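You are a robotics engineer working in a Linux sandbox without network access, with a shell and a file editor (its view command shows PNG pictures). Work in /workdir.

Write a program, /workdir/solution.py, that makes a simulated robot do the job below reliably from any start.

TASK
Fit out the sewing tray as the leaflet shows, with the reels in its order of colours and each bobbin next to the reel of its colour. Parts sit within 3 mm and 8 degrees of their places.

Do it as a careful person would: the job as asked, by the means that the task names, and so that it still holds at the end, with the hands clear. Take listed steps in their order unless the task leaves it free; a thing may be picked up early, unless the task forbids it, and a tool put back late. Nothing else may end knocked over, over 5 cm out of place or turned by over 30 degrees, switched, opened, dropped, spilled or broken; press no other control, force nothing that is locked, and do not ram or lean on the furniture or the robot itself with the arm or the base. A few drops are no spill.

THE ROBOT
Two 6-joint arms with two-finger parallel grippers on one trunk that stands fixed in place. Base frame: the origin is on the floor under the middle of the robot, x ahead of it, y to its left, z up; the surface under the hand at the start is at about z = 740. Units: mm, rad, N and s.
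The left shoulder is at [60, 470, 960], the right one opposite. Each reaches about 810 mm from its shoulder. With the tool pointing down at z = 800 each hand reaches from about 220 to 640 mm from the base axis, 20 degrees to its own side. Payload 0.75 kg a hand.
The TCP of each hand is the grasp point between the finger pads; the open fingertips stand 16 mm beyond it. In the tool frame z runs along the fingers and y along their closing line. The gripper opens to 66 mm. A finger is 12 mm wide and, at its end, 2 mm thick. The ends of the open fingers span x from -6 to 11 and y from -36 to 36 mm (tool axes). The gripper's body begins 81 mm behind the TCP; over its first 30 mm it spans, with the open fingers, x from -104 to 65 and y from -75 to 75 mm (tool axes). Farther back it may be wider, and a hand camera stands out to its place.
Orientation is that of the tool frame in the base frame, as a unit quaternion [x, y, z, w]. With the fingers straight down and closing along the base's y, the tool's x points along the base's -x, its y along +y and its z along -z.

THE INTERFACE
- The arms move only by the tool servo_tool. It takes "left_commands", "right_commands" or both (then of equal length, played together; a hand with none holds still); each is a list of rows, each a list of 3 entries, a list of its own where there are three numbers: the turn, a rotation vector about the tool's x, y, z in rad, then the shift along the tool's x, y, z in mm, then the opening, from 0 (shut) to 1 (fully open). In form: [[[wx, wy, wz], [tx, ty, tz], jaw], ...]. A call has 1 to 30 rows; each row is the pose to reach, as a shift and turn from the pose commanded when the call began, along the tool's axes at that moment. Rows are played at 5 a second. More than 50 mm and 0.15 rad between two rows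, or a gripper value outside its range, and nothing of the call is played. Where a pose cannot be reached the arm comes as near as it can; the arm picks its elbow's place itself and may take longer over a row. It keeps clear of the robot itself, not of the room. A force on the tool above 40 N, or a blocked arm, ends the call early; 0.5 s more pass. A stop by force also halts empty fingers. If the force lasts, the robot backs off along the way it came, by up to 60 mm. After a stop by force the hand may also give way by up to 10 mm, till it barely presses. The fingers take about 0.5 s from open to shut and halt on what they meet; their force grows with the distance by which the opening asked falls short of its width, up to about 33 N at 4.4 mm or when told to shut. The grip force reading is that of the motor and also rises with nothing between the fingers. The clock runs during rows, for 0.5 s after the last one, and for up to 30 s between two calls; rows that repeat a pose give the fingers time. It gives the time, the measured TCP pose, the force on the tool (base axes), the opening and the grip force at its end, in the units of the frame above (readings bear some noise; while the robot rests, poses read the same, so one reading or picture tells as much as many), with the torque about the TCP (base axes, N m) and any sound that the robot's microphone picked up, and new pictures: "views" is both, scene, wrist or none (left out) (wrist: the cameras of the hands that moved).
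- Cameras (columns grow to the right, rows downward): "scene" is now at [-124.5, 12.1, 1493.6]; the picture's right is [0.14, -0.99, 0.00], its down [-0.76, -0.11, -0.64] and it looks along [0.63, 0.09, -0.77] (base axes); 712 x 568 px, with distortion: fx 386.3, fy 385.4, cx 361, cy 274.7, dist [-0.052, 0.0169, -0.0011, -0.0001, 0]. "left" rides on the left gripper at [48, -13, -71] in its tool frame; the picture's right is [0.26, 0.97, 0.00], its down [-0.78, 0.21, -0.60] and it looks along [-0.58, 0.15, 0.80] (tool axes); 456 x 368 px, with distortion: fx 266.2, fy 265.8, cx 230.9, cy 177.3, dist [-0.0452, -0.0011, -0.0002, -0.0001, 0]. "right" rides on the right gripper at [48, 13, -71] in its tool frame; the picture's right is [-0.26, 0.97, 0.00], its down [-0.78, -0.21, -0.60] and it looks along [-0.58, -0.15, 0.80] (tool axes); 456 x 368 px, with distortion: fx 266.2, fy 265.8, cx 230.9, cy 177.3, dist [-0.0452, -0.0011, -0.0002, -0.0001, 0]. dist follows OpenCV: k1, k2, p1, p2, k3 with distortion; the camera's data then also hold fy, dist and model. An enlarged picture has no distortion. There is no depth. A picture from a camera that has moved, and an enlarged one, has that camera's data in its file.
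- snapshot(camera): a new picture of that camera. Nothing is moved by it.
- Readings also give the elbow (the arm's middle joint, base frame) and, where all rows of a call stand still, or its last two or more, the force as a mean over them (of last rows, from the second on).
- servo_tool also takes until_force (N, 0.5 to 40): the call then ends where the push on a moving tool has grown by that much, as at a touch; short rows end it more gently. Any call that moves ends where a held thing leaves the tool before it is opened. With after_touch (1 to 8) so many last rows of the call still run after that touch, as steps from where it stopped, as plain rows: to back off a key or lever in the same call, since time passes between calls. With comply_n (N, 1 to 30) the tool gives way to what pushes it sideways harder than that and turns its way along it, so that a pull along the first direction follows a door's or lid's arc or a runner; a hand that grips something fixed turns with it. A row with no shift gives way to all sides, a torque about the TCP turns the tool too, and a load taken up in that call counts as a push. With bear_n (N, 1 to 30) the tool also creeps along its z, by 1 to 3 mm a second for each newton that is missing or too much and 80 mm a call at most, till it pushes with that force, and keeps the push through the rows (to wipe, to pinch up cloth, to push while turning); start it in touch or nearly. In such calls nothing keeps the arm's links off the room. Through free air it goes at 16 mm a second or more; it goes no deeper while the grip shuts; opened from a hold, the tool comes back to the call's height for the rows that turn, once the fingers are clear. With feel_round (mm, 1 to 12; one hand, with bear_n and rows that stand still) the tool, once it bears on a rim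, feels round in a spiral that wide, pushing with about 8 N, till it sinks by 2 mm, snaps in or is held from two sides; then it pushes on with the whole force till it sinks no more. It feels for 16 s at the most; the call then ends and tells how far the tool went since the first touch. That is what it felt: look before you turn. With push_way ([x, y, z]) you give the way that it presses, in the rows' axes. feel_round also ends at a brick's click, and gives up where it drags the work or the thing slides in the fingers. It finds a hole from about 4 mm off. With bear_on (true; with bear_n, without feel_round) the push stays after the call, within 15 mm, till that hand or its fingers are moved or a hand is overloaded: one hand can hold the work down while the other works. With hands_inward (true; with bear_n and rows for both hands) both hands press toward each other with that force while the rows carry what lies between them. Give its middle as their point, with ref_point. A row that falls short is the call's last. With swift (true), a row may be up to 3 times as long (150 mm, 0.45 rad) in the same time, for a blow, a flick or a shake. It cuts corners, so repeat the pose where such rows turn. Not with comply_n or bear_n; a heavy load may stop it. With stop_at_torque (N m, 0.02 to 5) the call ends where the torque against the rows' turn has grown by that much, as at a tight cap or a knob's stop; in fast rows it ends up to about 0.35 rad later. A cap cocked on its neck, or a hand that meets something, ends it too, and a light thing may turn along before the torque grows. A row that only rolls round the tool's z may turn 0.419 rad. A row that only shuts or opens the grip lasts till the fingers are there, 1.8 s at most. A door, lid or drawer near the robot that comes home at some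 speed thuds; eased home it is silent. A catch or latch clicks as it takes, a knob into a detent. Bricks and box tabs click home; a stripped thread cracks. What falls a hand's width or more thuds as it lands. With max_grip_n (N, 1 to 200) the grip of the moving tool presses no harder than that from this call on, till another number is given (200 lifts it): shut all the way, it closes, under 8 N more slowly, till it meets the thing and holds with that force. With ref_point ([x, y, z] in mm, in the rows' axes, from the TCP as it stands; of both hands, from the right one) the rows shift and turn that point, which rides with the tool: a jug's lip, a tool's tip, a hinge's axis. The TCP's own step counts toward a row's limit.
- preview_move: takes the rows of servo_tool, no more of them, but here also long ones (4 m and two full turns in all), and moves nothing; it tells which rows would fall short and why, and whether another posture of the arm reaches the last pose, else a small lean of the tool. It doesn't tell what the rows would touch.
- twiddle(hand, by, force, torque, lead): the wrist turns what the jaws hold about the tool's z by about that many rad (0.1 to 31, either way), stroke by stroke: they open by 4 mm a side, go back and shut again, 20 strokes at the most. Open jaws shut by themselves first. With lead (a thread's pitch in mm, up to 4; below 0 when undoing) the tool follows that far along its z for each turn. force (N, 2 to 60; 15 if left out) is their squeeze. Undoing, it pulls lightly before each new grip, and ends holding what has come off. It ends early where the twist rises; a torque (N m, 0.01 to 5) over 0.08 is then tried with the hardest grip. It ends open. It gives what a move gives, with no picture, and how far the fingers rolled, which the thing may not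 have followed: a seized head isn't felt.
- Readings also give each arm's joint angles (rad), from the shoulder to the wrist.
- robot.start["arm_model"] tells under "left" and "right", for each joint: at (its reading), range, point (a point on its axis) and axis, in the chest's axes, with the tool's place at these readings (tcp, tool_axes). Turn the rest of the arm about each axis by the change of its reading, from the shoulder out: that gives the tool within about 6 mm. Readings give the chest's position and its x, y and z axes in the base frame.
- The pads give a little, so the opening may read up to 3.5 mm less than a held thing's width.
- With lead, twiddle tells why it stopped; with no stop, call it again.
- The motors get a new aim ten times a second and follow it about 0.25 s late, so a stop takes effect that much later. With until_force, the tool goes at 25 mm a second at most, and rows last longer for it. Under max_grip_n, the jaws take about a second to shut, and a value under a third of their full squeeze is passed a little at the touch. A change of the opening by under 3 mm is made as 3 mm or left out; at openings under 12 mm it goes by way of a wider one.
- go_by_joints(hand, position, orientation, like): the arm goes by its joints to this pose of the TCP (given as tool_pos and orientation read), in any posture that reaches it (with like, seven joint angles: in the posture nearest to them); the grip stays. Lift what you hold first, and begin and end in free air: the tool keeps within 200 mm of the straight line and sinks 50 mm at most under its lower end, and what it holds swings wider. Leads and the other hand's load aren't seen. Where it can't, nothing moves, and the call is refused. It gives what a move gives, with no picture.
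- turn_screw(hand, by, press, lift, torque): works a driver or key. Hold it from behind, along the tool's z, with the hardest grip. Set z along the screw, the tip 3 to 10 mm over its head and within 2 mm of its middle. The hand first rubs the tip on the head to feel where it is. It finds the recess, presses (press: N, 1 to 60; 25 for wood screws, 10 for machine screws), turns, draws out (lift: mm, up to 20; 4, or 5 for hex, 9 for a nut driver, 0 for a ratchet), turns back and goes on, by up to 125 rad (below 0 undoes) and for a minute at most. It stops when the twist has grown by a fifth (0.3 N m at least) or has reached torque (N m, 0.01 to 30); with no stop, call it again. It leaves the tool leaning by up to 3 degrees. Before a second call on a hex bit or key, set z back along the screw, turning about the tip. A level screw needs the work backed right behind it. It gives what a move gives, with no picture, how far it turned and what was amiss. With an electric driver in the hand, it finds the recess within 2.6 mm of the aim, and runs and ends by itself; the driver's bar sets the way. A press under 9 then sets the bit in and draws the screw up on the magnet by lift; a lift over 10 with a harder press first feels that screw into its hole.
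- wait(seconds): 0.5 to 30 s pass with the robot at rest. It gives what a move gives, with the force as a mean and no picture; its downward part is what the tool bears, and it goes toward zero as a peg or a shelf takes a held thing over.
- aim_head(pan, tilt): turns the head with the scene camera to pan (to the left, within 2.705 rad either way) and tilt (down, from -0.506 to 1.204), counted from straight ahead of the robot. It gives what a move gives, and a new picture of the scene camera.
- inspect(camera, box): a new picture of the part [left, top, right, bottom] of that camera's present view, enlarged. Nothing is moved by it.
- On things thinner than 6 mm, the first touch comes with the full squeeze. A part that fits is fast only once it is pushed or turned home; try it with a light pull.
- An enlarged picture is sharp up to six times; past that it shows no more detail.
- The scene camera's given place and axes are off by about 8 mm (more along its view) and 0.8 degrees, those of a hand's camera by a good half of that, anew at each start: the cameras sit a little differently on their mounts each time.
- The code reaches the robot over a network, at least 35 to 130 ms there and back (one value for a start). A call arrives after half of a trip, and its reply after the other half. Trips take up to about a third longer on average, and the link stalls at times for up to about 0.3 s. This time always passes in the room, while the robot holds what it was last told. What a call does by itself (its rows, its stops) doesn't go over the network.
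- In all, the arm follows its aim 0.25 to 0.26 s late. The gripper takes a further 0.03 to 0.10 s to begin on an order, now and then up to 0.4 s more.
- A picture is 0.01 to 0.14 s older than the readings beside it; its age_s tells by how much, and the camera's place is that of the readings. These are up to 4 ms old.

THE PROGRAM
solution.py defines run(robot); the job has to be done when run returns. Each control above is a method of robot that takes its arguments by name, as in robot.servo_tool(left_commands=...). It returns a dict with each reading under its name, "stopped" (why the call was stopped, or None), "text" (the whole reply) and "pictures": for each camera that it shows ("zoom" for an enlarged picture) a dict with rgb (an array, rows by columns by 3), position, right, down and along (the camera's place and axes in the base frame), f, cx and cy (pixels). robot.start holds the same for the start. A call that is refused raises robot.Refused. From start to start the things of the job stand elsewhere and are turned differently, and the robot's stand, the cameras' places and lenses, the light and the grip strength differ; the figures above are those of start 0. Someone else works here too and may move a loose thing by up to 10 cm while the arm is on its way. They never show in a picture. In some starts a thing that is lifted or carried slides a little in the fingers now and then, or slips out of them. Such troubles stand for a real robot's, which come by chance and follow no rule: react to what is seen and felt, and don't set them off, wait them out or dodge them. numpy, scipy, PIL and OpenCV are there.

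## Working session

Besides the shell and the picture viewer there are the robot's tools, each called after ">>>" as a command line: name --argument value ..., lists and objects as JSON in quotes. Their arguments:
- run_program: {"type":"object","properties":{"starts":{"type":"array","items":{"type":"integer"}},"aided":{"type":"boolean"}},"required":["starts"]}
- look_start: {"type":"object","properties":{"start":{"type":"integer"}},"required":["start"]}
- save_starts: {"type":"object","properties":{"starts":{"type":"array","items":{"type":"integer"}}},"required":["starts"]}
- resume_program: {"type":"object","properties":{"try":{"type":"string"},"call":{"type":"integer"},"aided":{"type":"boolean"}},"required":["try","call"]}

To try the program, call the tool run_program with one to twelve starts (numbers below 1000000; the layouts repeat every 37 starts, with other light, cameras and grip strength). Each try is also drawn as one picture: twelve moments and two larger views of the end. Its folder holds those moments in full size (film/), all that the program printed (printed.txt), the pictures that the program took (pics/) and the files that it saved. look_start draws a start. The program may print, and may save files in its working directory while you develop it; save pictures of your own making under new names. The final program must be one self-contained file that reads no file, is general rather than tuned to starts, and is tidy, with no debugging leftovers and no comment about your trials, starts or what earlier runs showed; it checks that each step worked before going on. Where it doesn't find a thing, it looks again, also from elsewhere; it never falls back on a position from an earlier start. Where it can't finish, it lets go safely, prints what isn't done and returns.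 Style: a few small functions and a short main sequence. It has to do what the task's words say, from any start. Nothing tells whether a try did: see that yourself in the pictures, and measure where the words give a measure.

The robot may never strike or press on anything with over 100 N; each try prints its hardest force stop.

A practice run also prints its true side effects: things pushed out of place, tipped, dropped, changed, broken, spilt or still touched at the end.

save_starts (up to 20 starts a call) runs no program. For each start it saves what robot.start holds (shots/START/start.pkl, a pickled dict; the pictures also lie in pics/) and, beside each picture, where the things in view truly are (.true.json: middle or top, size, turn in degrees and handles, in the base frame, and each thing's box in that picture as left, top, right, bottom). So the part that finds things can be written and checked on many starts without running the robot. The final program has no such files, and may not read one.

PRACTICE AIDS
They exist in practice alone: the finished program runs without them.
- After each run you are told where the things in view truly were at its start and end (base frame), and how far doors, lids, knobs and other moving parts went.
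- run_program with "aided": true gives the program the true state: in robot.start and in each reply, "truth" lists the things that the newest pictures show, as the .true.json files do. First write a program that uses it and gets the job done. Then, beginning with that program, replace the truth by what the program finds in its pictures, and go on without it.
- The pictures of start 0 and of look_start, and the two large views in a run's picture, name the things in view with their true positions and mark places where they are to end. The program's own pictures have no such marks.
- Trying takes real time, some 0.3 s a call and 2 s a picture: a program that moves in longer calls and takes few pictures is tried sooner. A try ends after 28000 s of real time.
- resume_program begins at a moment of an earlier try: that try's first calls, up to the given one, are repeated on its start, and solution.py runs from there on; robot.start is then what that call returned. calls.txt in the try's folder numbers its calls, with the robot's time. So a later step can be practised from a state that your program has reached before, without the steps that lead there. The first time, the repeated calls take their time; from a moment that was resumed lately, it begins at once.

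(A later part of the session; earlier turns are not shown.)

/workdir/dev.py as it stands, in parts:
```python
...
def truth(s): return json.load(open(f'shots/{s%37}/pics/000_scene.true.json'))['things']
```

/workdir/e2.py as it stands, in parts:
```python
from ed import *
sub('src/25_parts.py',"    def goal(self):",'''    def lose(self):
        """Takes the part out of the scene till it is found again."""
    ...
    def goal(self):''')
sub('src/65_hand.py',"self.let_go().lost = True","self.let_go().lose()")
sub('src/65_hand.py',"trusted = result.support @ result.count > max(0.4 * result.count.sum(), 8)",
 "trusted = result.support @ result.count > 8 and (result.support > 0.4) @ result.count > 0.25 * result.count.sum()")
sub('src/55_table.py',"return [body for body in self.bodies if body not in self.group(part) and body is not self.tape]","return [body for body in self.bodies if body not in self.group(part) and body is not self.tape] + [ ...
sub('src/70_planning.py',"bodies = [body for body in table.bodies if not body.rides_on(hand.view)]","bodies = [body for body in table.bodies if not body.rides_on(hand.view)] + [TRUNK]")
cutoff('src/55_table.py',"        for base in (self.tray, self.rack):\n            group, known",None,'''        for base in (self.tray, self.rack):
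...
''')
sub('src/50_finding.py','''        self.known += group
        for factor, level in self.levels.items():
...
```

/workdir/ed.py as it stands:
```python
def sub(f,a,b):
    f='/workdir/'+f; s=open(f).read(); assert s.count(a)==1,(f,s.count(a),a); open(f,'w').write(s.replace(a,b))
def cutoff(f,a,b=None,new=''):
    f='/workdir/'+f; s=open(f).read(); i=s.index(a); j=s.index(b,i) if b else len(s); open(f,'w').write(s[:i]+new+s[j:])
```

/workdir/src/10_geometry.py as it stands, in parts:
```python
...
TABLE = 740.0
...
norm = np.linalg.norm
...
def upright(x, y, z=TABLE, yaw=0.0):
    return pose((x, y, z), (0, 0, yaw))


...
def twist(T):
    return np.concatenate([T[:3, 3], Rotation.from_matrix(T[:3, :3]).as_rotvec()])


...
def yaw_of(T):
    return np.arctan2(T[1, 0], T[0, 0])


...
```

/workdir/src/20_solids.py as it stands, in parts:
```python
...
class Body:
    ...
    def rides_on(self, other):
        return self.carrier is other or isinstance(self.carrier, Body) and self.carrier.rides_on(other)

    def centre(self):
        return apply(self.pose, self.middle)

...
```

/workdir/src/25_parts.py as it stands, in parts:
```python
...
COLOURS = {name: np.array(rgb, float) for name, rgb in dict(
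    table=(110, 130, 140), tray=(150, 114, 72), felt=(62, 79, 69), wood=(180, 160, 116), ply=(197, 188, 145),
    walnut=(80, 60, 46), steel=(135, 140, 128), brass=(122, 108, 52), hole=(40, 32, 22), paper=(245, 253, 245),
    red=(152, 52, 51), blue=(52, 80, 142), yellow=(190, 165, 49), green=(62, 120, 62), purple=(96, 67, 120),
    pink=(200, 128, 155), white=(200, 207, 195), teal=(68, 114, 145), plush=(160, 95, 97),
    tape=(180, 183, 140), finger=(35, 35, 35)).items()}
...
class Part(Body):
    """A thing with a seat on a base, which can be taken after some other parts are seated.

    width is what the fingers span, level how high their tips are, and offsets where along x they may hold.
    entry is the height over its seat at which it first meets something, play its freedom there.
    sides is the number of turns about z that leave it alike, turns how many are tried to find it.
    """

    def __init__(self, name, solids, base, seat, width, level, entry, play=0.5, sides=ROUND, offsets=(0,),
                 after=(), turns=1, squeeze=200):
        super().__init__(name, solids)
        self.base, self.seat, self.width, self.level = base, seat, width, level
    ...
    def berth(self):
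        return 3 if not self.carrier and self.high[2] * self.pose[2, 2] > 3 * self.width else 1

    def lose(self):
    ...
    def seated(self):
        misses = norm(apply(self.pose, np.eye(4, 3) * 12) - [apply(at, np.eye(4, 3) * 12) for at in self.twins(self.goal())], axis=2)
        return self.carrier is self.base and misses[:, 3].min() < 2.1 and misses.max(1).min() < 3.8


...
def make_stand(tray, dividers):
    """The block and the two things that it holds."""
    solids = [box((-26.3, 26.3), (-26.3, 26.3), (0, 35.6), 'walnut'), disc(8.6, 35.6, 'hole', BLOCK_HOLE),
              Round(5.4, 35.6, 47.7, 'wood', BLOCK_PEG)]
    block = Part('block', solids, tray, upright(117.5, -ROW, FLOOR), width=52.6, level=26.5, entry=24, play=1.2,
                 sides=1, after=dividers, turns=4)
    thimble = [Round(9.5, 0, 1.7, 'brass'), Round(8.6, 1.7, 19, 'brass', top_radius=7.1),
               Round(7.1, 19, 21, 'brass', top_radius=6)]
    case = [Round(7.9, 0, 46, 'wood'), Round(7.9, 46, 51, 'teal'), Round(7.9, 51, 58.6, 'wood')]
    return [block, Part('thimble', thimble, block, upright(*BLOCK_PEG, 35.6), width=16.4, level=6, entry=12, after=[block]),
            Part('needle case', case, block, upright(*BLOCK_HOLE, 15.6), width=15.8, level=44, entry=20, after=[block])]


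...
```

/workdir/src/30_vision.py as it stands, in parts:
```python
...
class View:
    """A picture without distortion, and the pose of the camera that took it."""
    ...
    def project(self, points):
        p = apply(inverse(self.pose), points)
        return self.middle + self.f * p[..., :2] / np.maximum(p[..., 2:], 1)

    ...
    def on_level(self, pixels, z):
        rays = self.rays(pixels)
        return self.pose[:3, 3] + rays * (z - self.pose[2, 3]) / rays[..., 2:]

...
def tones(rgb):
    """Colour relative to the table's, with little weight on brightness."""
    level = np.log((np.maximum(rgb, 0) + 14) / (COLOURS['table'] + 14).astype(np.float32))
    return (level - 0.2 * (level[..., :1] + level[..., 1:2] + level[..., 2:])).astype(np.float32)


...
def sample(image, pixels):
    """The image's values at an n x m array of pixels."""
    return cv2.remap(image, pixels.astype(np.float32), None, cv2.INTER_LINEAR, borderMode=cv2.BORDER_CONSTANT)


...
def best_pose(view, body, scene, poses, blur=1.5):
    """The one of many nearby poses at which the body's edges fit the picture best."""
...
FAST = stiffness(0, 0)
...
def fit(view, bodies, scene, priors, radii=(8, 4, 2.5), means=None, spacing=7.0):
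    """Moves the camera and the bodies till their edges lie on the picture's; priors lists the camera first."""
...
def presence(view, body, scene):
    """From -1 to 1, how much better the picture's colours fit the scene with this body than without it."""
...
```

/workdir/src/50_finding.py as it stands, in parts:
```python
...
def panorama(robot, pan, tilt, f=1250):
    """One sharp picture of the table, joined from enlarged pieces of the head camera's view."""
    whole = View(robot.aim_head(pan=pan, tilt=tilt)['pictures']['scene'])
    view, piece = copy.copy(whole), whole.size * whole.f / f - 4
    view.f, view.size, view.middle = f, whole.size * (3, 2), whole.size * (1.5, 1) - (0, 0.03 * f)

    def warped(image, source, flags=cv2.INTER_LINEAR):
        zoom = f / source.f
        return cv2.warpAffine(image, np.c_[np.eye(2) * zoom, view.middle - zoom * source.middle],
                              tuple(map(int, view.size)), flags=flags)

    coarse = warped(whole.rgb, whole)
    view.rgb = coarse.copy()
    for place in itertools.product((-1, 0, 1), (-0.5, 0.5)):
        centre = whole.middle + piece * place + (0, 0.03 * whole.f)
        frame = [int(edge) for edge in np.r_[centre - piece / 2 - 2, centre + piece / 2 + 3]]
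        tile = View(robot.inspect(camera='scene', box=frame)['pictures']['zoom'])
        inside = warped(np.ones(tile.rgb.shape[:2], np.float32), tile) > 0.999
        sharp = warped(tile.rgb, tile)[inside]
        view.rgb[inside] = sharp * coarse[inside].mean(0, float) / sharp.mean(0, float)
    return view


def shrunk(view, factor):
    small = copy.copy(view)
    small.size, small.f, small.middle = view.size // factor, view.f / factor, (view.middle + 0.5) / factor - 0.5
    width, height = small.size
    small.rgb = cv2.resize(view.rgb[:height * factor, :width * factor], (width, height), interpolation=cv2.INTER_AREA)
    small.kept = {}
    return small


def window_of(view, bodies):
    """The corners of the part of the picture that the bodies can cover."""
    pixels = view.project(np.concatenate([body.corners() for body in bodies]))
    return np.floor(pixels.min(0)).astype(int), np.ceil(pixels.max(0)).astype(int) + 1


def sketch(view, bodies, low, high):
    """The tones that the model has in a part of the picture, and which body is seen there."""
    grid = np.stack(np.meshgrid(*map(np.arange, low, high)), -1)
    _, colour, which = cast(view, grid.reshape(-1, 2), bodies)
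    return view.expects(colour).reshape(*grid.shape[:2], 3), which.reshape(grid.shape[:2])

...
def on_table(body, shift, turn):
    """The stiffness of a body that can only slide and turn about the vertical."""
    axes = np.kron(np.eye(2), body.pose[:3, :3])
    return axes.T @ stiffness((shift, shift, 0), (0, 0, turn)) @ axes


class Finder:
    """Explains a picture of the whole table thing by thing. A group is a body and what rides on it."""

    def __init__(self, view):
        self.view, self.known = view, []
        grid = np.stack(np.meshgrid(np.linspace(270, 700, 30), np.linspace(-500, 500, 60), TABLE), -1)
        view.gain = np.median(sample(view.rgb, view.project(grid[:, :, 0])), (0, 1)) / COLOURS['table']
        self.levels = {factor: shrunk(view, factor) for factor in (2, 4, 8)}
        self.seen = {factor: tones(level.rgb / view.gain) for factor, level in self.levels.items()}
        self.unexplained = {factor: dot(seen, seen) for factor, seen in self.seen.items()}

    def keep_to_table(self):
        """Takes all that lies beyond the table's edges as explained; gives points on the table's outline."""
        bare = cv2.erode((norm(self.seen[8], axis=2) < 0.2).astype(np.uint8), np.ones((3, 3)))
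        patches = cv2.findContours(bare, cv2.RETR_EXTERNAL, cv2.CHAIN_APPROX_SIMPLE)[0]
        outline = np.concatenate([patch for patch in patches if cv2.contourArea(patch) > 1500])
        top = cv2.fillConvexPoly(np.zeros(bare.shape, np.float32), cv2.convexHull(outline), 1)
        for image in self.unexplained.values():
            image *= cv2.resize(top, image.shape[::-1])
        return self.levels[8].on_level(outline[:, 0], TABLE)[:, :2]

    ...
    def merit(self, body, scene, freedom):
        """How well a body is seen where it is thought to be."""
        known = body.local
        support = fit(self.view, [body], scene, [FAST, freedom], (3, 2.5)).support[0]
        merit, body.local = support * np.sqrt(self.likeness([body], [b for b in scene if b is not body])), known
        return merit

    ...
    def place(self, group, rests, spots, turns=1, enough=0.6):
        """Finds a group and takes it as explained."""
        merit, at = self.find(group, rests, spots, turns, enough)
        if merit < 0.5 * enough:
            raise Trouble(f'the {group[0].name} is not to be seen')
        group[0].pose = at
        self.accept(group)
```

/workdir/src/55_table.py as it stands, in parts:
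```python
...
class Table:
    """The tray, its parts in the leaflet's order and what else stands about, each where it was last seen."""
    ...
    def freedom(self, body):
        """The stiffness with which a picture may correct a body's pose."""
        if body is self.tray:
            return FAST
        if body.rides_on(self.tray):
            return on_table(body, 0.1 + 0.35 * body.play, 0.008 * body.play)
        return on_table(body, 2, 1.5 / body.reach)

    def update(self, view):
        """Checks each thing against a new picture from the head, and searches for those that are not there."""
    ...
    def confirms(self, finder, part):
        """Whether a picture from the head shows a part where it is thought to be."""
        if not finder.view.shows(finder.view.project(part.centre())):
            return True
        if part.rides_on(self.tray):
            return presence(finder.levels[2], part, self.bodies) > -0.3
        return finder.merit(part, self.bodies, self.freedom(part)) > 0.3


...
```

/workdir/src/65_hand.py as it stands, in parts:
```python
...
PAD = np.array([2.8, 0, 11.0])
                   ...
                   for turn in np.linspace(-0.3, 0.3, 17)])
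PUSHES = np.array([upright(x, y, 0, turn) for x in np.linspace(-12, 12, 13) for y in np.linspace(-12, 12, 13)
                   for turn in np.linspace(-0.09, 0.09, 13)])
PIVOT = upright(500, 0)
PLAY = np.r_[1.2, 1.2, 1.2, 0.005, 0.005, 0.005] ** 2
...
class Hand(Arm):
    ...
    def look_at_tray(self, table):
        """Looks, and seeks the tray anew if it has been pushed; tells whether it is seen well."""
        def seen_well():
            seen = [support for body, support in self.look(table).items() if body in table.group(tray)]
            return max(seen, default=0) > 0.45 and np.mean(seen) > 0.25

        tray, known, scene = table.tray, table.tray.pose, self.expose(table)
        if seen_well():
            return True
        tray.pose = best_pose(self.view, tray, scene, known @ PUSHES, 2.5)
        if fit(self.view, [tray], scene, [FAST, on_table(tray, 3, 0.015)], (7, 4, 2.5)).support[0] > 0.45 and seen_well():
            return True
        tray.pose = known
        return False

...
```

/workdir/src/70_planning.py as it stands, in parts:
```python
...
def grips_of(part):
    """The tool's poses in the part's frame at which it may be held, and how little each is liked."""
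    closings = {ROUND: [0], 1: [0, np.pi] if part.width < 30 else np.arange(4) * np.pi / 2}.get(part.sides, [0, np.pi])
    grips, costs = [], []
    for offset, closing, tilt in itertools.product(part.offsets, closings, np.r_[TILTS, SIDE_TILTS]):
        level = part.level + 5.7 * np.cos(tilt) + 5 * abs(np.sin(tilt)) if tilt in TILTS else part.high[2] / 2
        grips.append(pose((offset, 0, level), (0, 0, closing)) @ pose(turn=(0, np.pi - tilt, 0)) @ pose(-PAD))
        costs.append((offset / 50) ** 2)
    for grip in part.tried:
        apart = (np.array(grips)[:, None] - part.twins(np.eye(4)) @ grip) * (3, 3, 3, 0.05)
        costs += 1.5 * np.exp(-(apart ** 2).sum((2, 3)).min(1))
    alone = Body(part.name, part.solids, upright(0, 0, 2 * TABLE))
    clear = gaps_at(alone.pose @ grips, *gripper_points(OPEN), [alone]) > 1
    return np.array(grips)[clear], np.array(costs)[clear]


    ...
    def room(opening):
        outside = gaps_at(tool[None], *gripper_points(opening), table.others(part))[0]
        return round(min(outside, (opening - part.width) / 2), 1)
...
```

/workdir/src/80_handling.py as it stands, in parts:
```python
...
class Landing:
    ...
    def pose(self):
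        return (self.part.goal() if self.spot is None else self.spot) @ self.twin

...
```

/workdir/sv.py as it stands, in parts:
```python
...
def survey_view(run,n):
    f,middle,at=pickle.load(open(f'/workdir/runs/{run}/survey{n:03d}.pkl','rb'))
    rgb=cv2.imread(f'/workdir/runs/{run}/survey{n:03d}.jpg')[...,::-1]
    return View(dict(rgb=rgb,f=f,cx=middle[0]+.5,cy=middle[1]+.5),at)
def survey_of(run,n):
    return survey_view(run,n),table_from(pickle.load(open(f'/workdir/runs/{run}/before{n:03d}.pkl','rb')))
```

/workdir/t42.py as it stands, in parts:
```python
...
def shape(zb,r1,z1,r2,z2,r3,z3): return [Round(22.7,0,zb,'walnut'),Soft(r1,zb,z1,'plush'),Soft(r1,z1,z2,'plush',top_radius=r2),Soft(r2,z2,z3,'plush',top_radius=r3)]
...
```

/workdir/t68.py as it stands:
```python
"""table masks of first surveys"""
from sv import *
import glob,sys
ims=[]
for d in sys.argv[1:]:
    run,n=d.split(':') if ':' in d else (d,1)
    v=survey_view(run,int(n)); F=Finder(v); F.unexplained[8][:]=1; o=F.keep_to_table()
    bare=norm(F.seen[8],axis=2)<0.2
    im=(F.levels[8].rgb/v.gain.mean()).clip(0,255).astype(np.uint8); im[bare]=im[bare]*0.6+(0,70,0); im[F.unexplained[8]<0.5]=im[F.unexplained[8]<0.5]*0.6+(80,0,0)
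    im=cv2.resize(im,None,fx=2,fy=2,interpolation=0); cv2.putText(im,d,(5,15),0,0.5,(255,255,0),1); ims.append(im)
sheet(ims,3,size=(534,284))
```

```bash
cd /workdir && export OMP_NUM_THREADS=1; python3 - <<'E'
from ed import sub
f='src/50_finding.py'
sub(f,"""        view.rgb[inside] = sharp * coarse[inside].mean(0, float) / sharp.mean(0, float)
    return view

""","""        view.rgb[inside] = sharp * coarse[inside].mean(0, float) / sharp.mean(0, float)
    even_light(view)
    return view


def bare_table(view):
    \"\"\"Where a coarse picture shows the table alone: the smooth patches that have its colour in good part.\"\"\"
    seen = tones(view.rgb / view.gain)
    change = norm(cv2.morphologyEx(seen, cv2.MORPH_GRADIENT, np.ones((3, 3))), axis=2)
    _, patches = cv2.connectedComponents(((change < 0.1) & (norm(seen, axis=2) < 0.5)).astype(np.uint8), connectivity=4)
    return (np.bincount(patches.ravel(), (norm(seen, axis=2) < 0.2).ravel()) > 600)[patches] & (patches > 0)


def even_light(view):
    \"\"\"Takes the picture's brightness from the table, and evens out the patches of sun and shade on it.\"\"\"
    grid = np.stack(np.meshgrid(np.linspace(270, 700, 30), np.linspace(-500, 500, 60), TABLE), -1)
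    usual = np.median(sample(view.rgb, view.project(grid[:, :, 0])), (0, 1))
    view.gain = usual / COLOURS['table']
    coarse = shrunk(view, 8)
    bare = np.repeat(bare_table(coarse)[..., None], 3, 2).astype(np.float32)
    total, weight = (cv2.GaussianBlur(image, (0, 0), 5) + 0.02 for image in (bare * coarse.rgb / usual, bare))
    view.rgb /= cv2.resize(total / weight, view.rgb.shape[1::-1])

""")
sub(f,"""        grid = np.stack(np.meshgrid(np.linspace(270, 700, 30), np.linspace(-500, 500, 60), TABLE), -1)
        view.gain = np.median(sample(view.rgb, view.project(grid[:, :, 0])), (0, 1)) / COLOURS['table']
        self.levels""","""        self.levels""")
sub(f,"""        bare = cv2.erode((norm(self.seen[8], axis=2) < 0.2).astype(np.uint8), np.ones((3, 3)))
        patches = cv2.findContours(bare, cv2.RETR_EXTERNAL, cv2.CHAIN_APPROX_SIMPLE)[0]
        outline = np.concatenate([patch for patch in patches if cv2.contourArea(patch) > 1500])
        top = cv2.fillConvexPoly(np.zeros(bare.shape, np.float32), cv2.convexHull(outline), 1)
""","""        bare = bare_table(self.levels[8]).astype(np.uint8)
        outline = np.concatenate(cv2.findContours(bare, cv2.RETR_EXTERNAL, cv2.CHAIN_APPROX_SIMPLE)[0])
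        top = cv2.fillConvexPoly(np.zeros(bare.shape, np.float32), cv2.convexHull(outline), 1)
""")
sub('sv.py',"    return View(dict(rgb=rgb,f=f,cx=middle[0]+.5,cy=middle[1]+.5),at)","    v=View(dict(rgb=rgb,f=f,cx=middle[0]+.5,cy=middle[1]+.5),at); even_light(v); return v")
sub('t68.py',"bare=norm(F.seen[8],axis=2)<0.2","bare=bare_table(F.levels[8])")
sub('t68.py',"cv2.putText(im,d,","cv2.putText(im,d+' front %d'%o[:,0].min(),")
E
python3 t68.py 029_start57 029_start57:2 029_start57:3 029_start49 032_start31 032_start207 032_start208 032_start34 032_start218 032_start17 032_start312 032_start339
```

```text
(no output)
```

View /workdir/v/a.png

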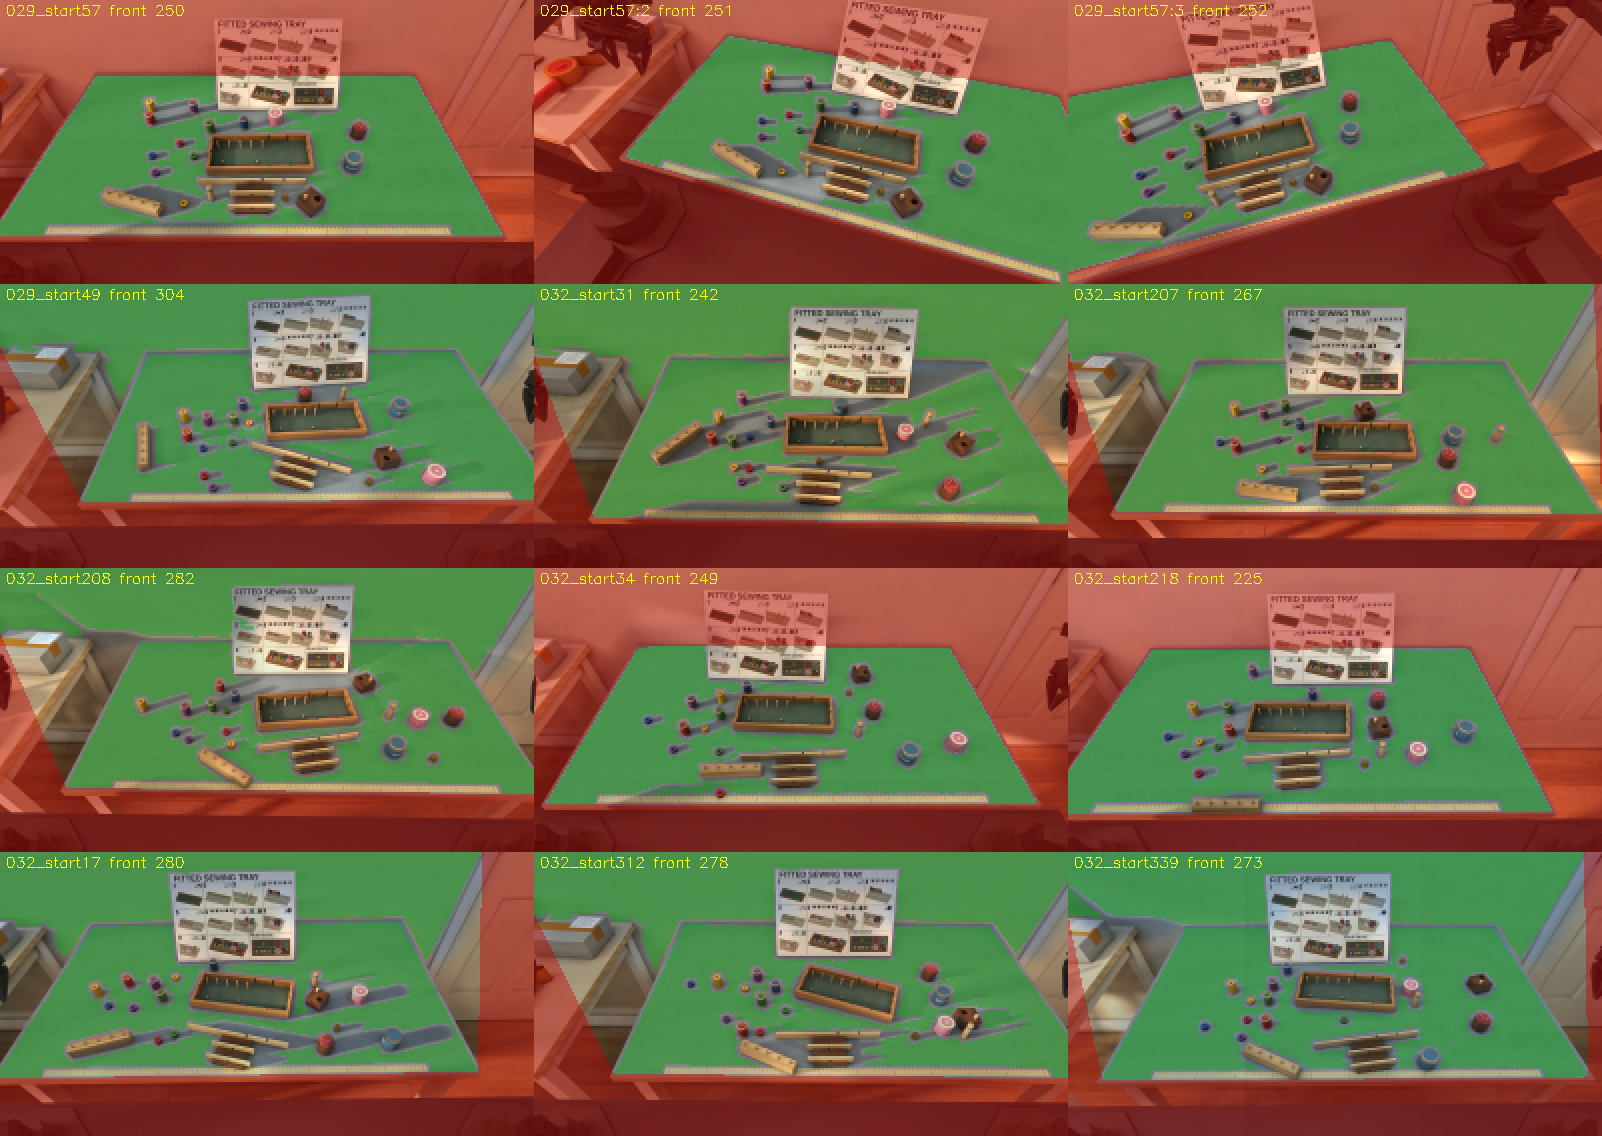

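```bash
cd /workdir && export OMP_NUM_THREADS=1; python3 - <<'E'
from ed import sub
f='src/50_finding.py'
sub(f,"""    _, patches = cv2.connectedComponents(((change < 0.1) & (norm(seen, axis=2) < 0.5)).astype(np.uint8), connectivity=4)
""","""    ahead = view.on_level(np.stack(np.meshgrid(*map(np.arange, view.size)), -1), TABLE)[..., 0]
    smooth = (change < 0.1) & (norm(seen, axis=2) < 0.5) & (ahead > 0) & (ahead < 920)
    _, patches = cv2.connectedComponents(smooth.astype(np.uint8), connectivity=4)
""")
E
python3 t68.py 029_start49 032_start31 032_start207 032_start208 032_start17:2 032_start312:3 032_start339 032_start31:3 032_start208:2
cat > t70.py <<'E'
"""first survey offline: lost parts, lowest merits, errors against the layout's truth"""
from sv import *
import sys,glob
for d in sys.argv[1:]:
    run,n=d.split(':') if ':' in d else (d,1); s=int(run.split('start')[1]); t0=time.time()
    v=survey_view(run,int(n))
    try: T=Table(v)
    except Trouble as e: print(d,'TROUBLE',e); continue
    F=Finder(v); M=sorted((round(F.merit(p,T.bodies,T.freedom(p)),2),p.name) for p in T.parts if not p.lost)
    tr=truth(s%37); E=np.array([min((p.centre()[:2]-t['centre'][:2] for p in T.parts+[T.tray] if p.name.split()[-1] in t['name']),key=norm) for t in tr])
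    print(d,'%ds'%(time.time()-t0),'lost',[p.name for p in T.parts if p.lost],'low',[(float(m),n) for m,n in M[:2]],'mean %.2f'%np.mean([m for m,_ in M]),'err %.1f'%norm(E-np.median(E,0),axis=1).max(),''.join(p.name[0] for p in T.parts[3:8]),'front %d'%T.backdrop[2].high[0],flush=True)
E
```

```text
(no output)
```

View /workdir/v/a.png

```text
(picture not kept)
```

```bash
cd /workdir && export OMP_NUM_THREADS=1; (python3 t70.py 029_start57 029_start49 032_start31 032_start207 032_start208 032_start34 029_start47 > v/o1.txt 2>&1 &  python3 t70.py 032_start218 032_start17 032_start312 032_start339 025_start64 024_start70 029_start54 > v/o2.txt 2>&1; wait); cat v/o1.txt v/o2.txt
```

```text
029_start57 16s lost [] low [(0.5, 'rail'), (0.56, 'yellow reel')] mean 0.81 err 1.1 rbygp front 241
029_start49 12s lost [] low [(0.56, 'short divider'), (0.61, 'long divider')] mean 0.80 err 2.7 rbygp front 289
032_start31 14s lost [] low [(0.49, 'yellow reel'), (0.53, 'rail')] mean 0.75 err 6.0 rbygp front 224
032_start207 12s lost [] low [(0.43, 'rail'), (0.55, 'yellow reel')] mean 0.82 err 3.0 rbygp front 272
032_start208 12s lost [] low [(0.56, 'yellow reel'), (0.63, 'rail')] mean 0.82 err 7.0 rbygp front 278
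032_start34 11s lost [] low [(0.58, 'yellow reel'), (0.64, 'rail')] mean 0.83 err 3.2 rbygp front 235
029_start47 12s lost [] low [(0.63, 'yellow reel'), (0.68, 'long divider')] mean 0.85 err 5.1 rbygp front 226
032_start218 12s lost [] low [(0.65, 'yellow reel'), (0.66, 'rail')] mean 0.85 err 1.7 rbygp front 218
032_start17 12s lost [] low [(0.47, 'short divider'), (0.54, 'long divider')] mean 0.79 err 2.8 rbygp front 272
032_start312 13s lost [] low [(0.45, 'rail'), (0.53, 'needle case')] mean 0.81 err 2.8 rbygp front 271
032_start339 12s lost [] low [(0.58, 'yellow reel'), (0.71, 'long divider')] mean 0.85 err 10.3 rbygp front 269
025_start64 12s lost [] low [(0.64, 'yellow reel'), (0.73, 'long divider')] mean 0.86 err 3.3 rbygp front 229
024_start70 12s lost [] low [(0.56, 'rail'), (0.57, 'yellow reel')] mean 0.84 err 2.3 rbygp front 227
029_start54 11s lost [] low [(0.53, 'yellow reel'), (0.63, 'yellow bobbin')] mean 0.83 err 4.1 rbygp front 273
```

```bash
cd /workdir && export OMP_NUM_THREADS=1; cat > t71.py <<'E'
from sv import *
import sys,glob
for run in sys.argv[1:]:
    s=int(run.split('start')[1]); v=survey_view(run,1); T=Table(v); tr=truth(s%37)
    P=np.array([min((p.centre()[:2] for p in T.parts+[T.tray] if p.name.split()[-1] in t['name']),key=lambda c:norm(c-t['centre'][:2])) for t in tr]); Q=np.array([t['centre'][:2] for t in tr])
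    z=lambda A:(A-A[0])@[1,1j]; k=(z(P).conj()@z(Q))/(z(P).conj()@z(P)); 
    tray=np.radians(tr[0]['yaw'])-yaw_of(T.tray.pose)
    print(run,'scale %.4f rot %.4f trayrot %.4f'%(abs(k),np.angle(k),tray),'resid',np.abs(z(P)*k-z(Q)).max().round(1),'tray-relative',np.abs(z(P)*np.exp(1j*tray)-z(Q)).round(0).astype(int),twist(T.head_error).round(3))
E
python3 t71.py 032_start339 032_start208 032_start31 029_start47
```

```text
032_start339 scale 1.0004 rot -0.0163 trayrot -0.0116 resid 1.0 tray-relative [0 1 1 2 2 1 2 1 2 1 2 1 1 1 2 3] [-0.84  2.91  7.56  0.01  0.01 -0.01]
032_start208 scale 0.9992 rot 0.0102 trayrot 0.0063 resid 1.1 tray-relative [0 1 1 1 1 1 1 1 2 2 1 2 1 2 2 2] [ 0.15  0.77  2.08  0.    0.   -0.  ]
032_start31 scale 0.9990 rot 0.0106 trayrot 0.0123 resid 1.0 tray-relative [0 1 1 0 1 1 1 0 1 1 1 0 1 0 1 1] [-0.   -5.   -8.97 -0.02  0.   -0.01]
029_start47 scale 0.9987 rot -0.0095 trayrot -0.0105 resid 1.1 tray-relative [0 1 1 1 1 1 0 0 0 1 1 0 1 1 1 1] [  1.94  -3.81 -13.05  -0.    -0.01   0.01]
```

```bash
cd /workdir && export OMP_NUM_THREADS=1; python3 - <<'E'
from ed import sub
sub('src/25_parts.py',"""        return 3 if not self.carrier and self.high[2] * self.pose[2, 2] > 3 * self.width else 1
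""","""        \"\"\"Things that topple or slide aside at a touch are given more room.\"\"\"
        if self.carrier:
            return 2.5 if self.play > 2 else 1
        return 3 if self.high[2] * self.pose[2, 2] > 3 * self.width else 1
""")
sub('src/25_parts.py',"sides=1, after=dividers, turns=4)","sides=1, offsets=(0, -14, 14), after=dividers, turns=4)")
sub('src/25_parts.py',"offsets where along x they may hold","offsets how far off its middle they may hold")
sub('src/70_planning.py',"""        grips.append(pose((offset, 0, level), (0, 0, closing)) @ pose(turn=(0, np.pi - tilt, 0)) @ pose(-PAD))
""","""        spot = offset * abs(np.cos(closing)), offset * abs(np.sin(closing)), level
        grips.append(pose(spot, (0, 0, closing)) @ pose(turn=(0, np.pi - tilt, 0)) @ pose(-PAD))
""")
sub('src/65_hand.py',"""PUSHES = np.array([upright(x, y, 0, turn) for x in np.linspace(-12, 12, 13) for y in np.linspace(-12, 12, 13)
                   for turn in np.linspace(-0.09, 0.09, 13)])
""","")
sub('src/65_hand.py',"""        tray.pose = best_pose(self.view, tray, scene, known @ PUSHES, 2.5)
        if fit(self.view, [tray], scene, [FAST, on_table(tray, 3, 0.015)], (7, 4, 2.5)).support[0] > 0.45 and seen_well():
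""","""        if follow_push(self.view, tray, scene) > 0.45 and seen_well():
""")
sub('src/50_finding.py',"""class Finder:""","""def follow_push(view, body, scene):
    \"\"\"Seeks a body close to where it was; gives the share of it that is seen at the best place.\"\"\"
    shifts, turns = np.linspace(-12, 12, 13), np.linspace(-0.09, 0.09, 13)
    pushes = [upright(x, y, 0, turn) for x, y, turn in itertools.product(shifts, shifts, turns)]
    body.pose = best_pose(view, body, scene, body.pose @ pushes, 2.5)
    return fit(view, [body], scene, [FAST, on_table(body, 3, 0.015)], (7, 4, 2.5)).support[0]


class Finder:""")
sub('src/55_table.py',"""        if part.rides_on(self.tray):
            return presence(finder.levels[2], part, self.bodies) > -0.3
        return finder.merit(part, self.bodies, self.freedom(part)) > 0.3
""","""        if not part.rides_on(self.tray):
            return finder.merit(part, self.bodies, self.freedom(part)) > 0.3
        known = part.local
        if part.play < 2 or follow_push(finder.view, part, self.bodies) < 0.5 or norm((part.local - known)[:3, 3]) < 1.9:
            part.local = known
        return presence(finder.levels[2], part, self.bodies) > -0.3
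""")
E
cat > t67.py <<'E'
"""head camera's measure of the seated tubs against the hand camera's"""
from sv import *
import glob,re,sys
for d in sorted(glob.glob('runs/'+sys.argv[1]+'_start*')):
    run=d.split('/')[1]; n=int(sorted(glob.glob(d+'/before*.pkl'))[-1][-7:-4]); v,T=survey_of(run,n); K=[p.local for p in T.parts]; T.update(v); out=[]
    for p,k in list(zip(T.parts,K))[14:17]:
        l=p.local; s=follow_push(v,p,T.bodies); out.append('%s %.2f d%.1f%s'%(p.name[:3],s,norm((p.local-k)[:3,3]),'*' if l is not k else '')); p.local=l
    print(run,' | '.join(out),[p.name for p in T.parts if not p.seated()])
E
(python3 t67.py 029 > v/o1.txt 2>&1 & python3 t67.py '02[45]' > v/o2.txt 2>&1; wait); cat v/o1.txt v/o2.txt | cut -c1-150
```

```text
029_start47 pin 0.91 d1.1 | can 0.86 d0.3 | rib 0.91 d0.3 []
029_start49 pin 0.90 d0.7 | can 0.86 d0.8 | rib 0.89 d0.8 []
029_start50 pin 0.87 d0.5 | can 0.82 d0.3 | rib 0.89 d0.2 []
029_start52 pin 0.87 d0.9 | can 0.79 d0.4 | rib 0.90 d0.3 []
029_start54 pin 0.90 d1.7 | can 0.77 d0.5 | rib 0.90 d0.3 []
029_start56 pin 0.89 d0.9 | can 0.84 d0.3 | rib 0.90 d0.2 []
029_start57 pin 0.89 d0.8 | can 0.83 d0.6 | rib 0.89 d0.4 []
029_start59 pin 0.88 d1.1 | can 0.87 d0.3 | rib 0.95 d6.4* ['ribbon']
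029_start60 pin 0.91 d1.0 | can 0.86 d0.3 | rib 0.89 d0.5 []
029_start61 pin 0.89 d0.9 | can 0.79 d0.4 | rib 0.89 d0.5 []
029_start62 pin 0.86 d0.8 | can 0.83 d0.5 | rib 0.91 d0.2 []
029_start63 pin 0.90 d0.8 | can 0.88 d0.3 | rib 0.88 d0.2 []
024_start40 pin 0.88 d0.8 | can 0.87 d0.0 | rib 0.91 d0.4 []
024_start43 pin 0.88 d0.8 | can 0.82 d0.2 | rib 0.89 d0.4 []
024_start46 pin 0.89 d1.3 | can 0.81 d0.3 | rib 0.91 d0.4 []
024_start53 pin 0.89 d1.0 | can 0.85 d0.3 | rib 0.89 d0.1 []
024_start58 pin 0.89 d1.0 | can 0.90 d0.3 | rib 0.91 d0.4 []
024_start64 pin 0.84 d0.9 | can 0.79 d0.1 | rib 0.90 d0.5 ['purple bobbin']
024_start70 pin 0.91 d0.8 | can 0.75 d0.4 | rib 0.90 d0.2 []
024_start73 pin 0.86 d1.1 | can 0.81 d0.2 | rib 0.88 d0.4 []
025_start101 pin 0.84 d1.2 | can 0.80 d0.1 | rib 0.89 d0.7 []
025_start110 pin 0.86 d1.2 | can 0.81 d0.2 | rib 0.89 d0.7 []
025_start64 pin 0.83 d1.2 | can 0.79 d0.8 | rib 0.88 d0.4 []
025_start74 pin 0.91 d2.6 | can 0.90 d2.7 | rib 0.91 d2.5 ['short divider', 'pincushion', 'canister', 'ribbon', 'block', 'thimble', 'needle case']
025_start77 pin 0.90 d1.1 | can 0.90 d0.2 | rib 0.90 d0.1 []
025_start85 pin 0.88 d1.8 | can 0.77 d13.7* | rib 0.89 d5.7 ['short divider', 'short divider', 'red reel', 'blue reel', 'yellow reel', 'green reel', '
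025_start88 pin 0.87 d1.4 | can 0.82 d0.2 | rib 0.93 d0.2 []
025_start92 pin 0.89 d1.3 | can 0.88 d0.6 | rib 0.89 d0.2 []
```

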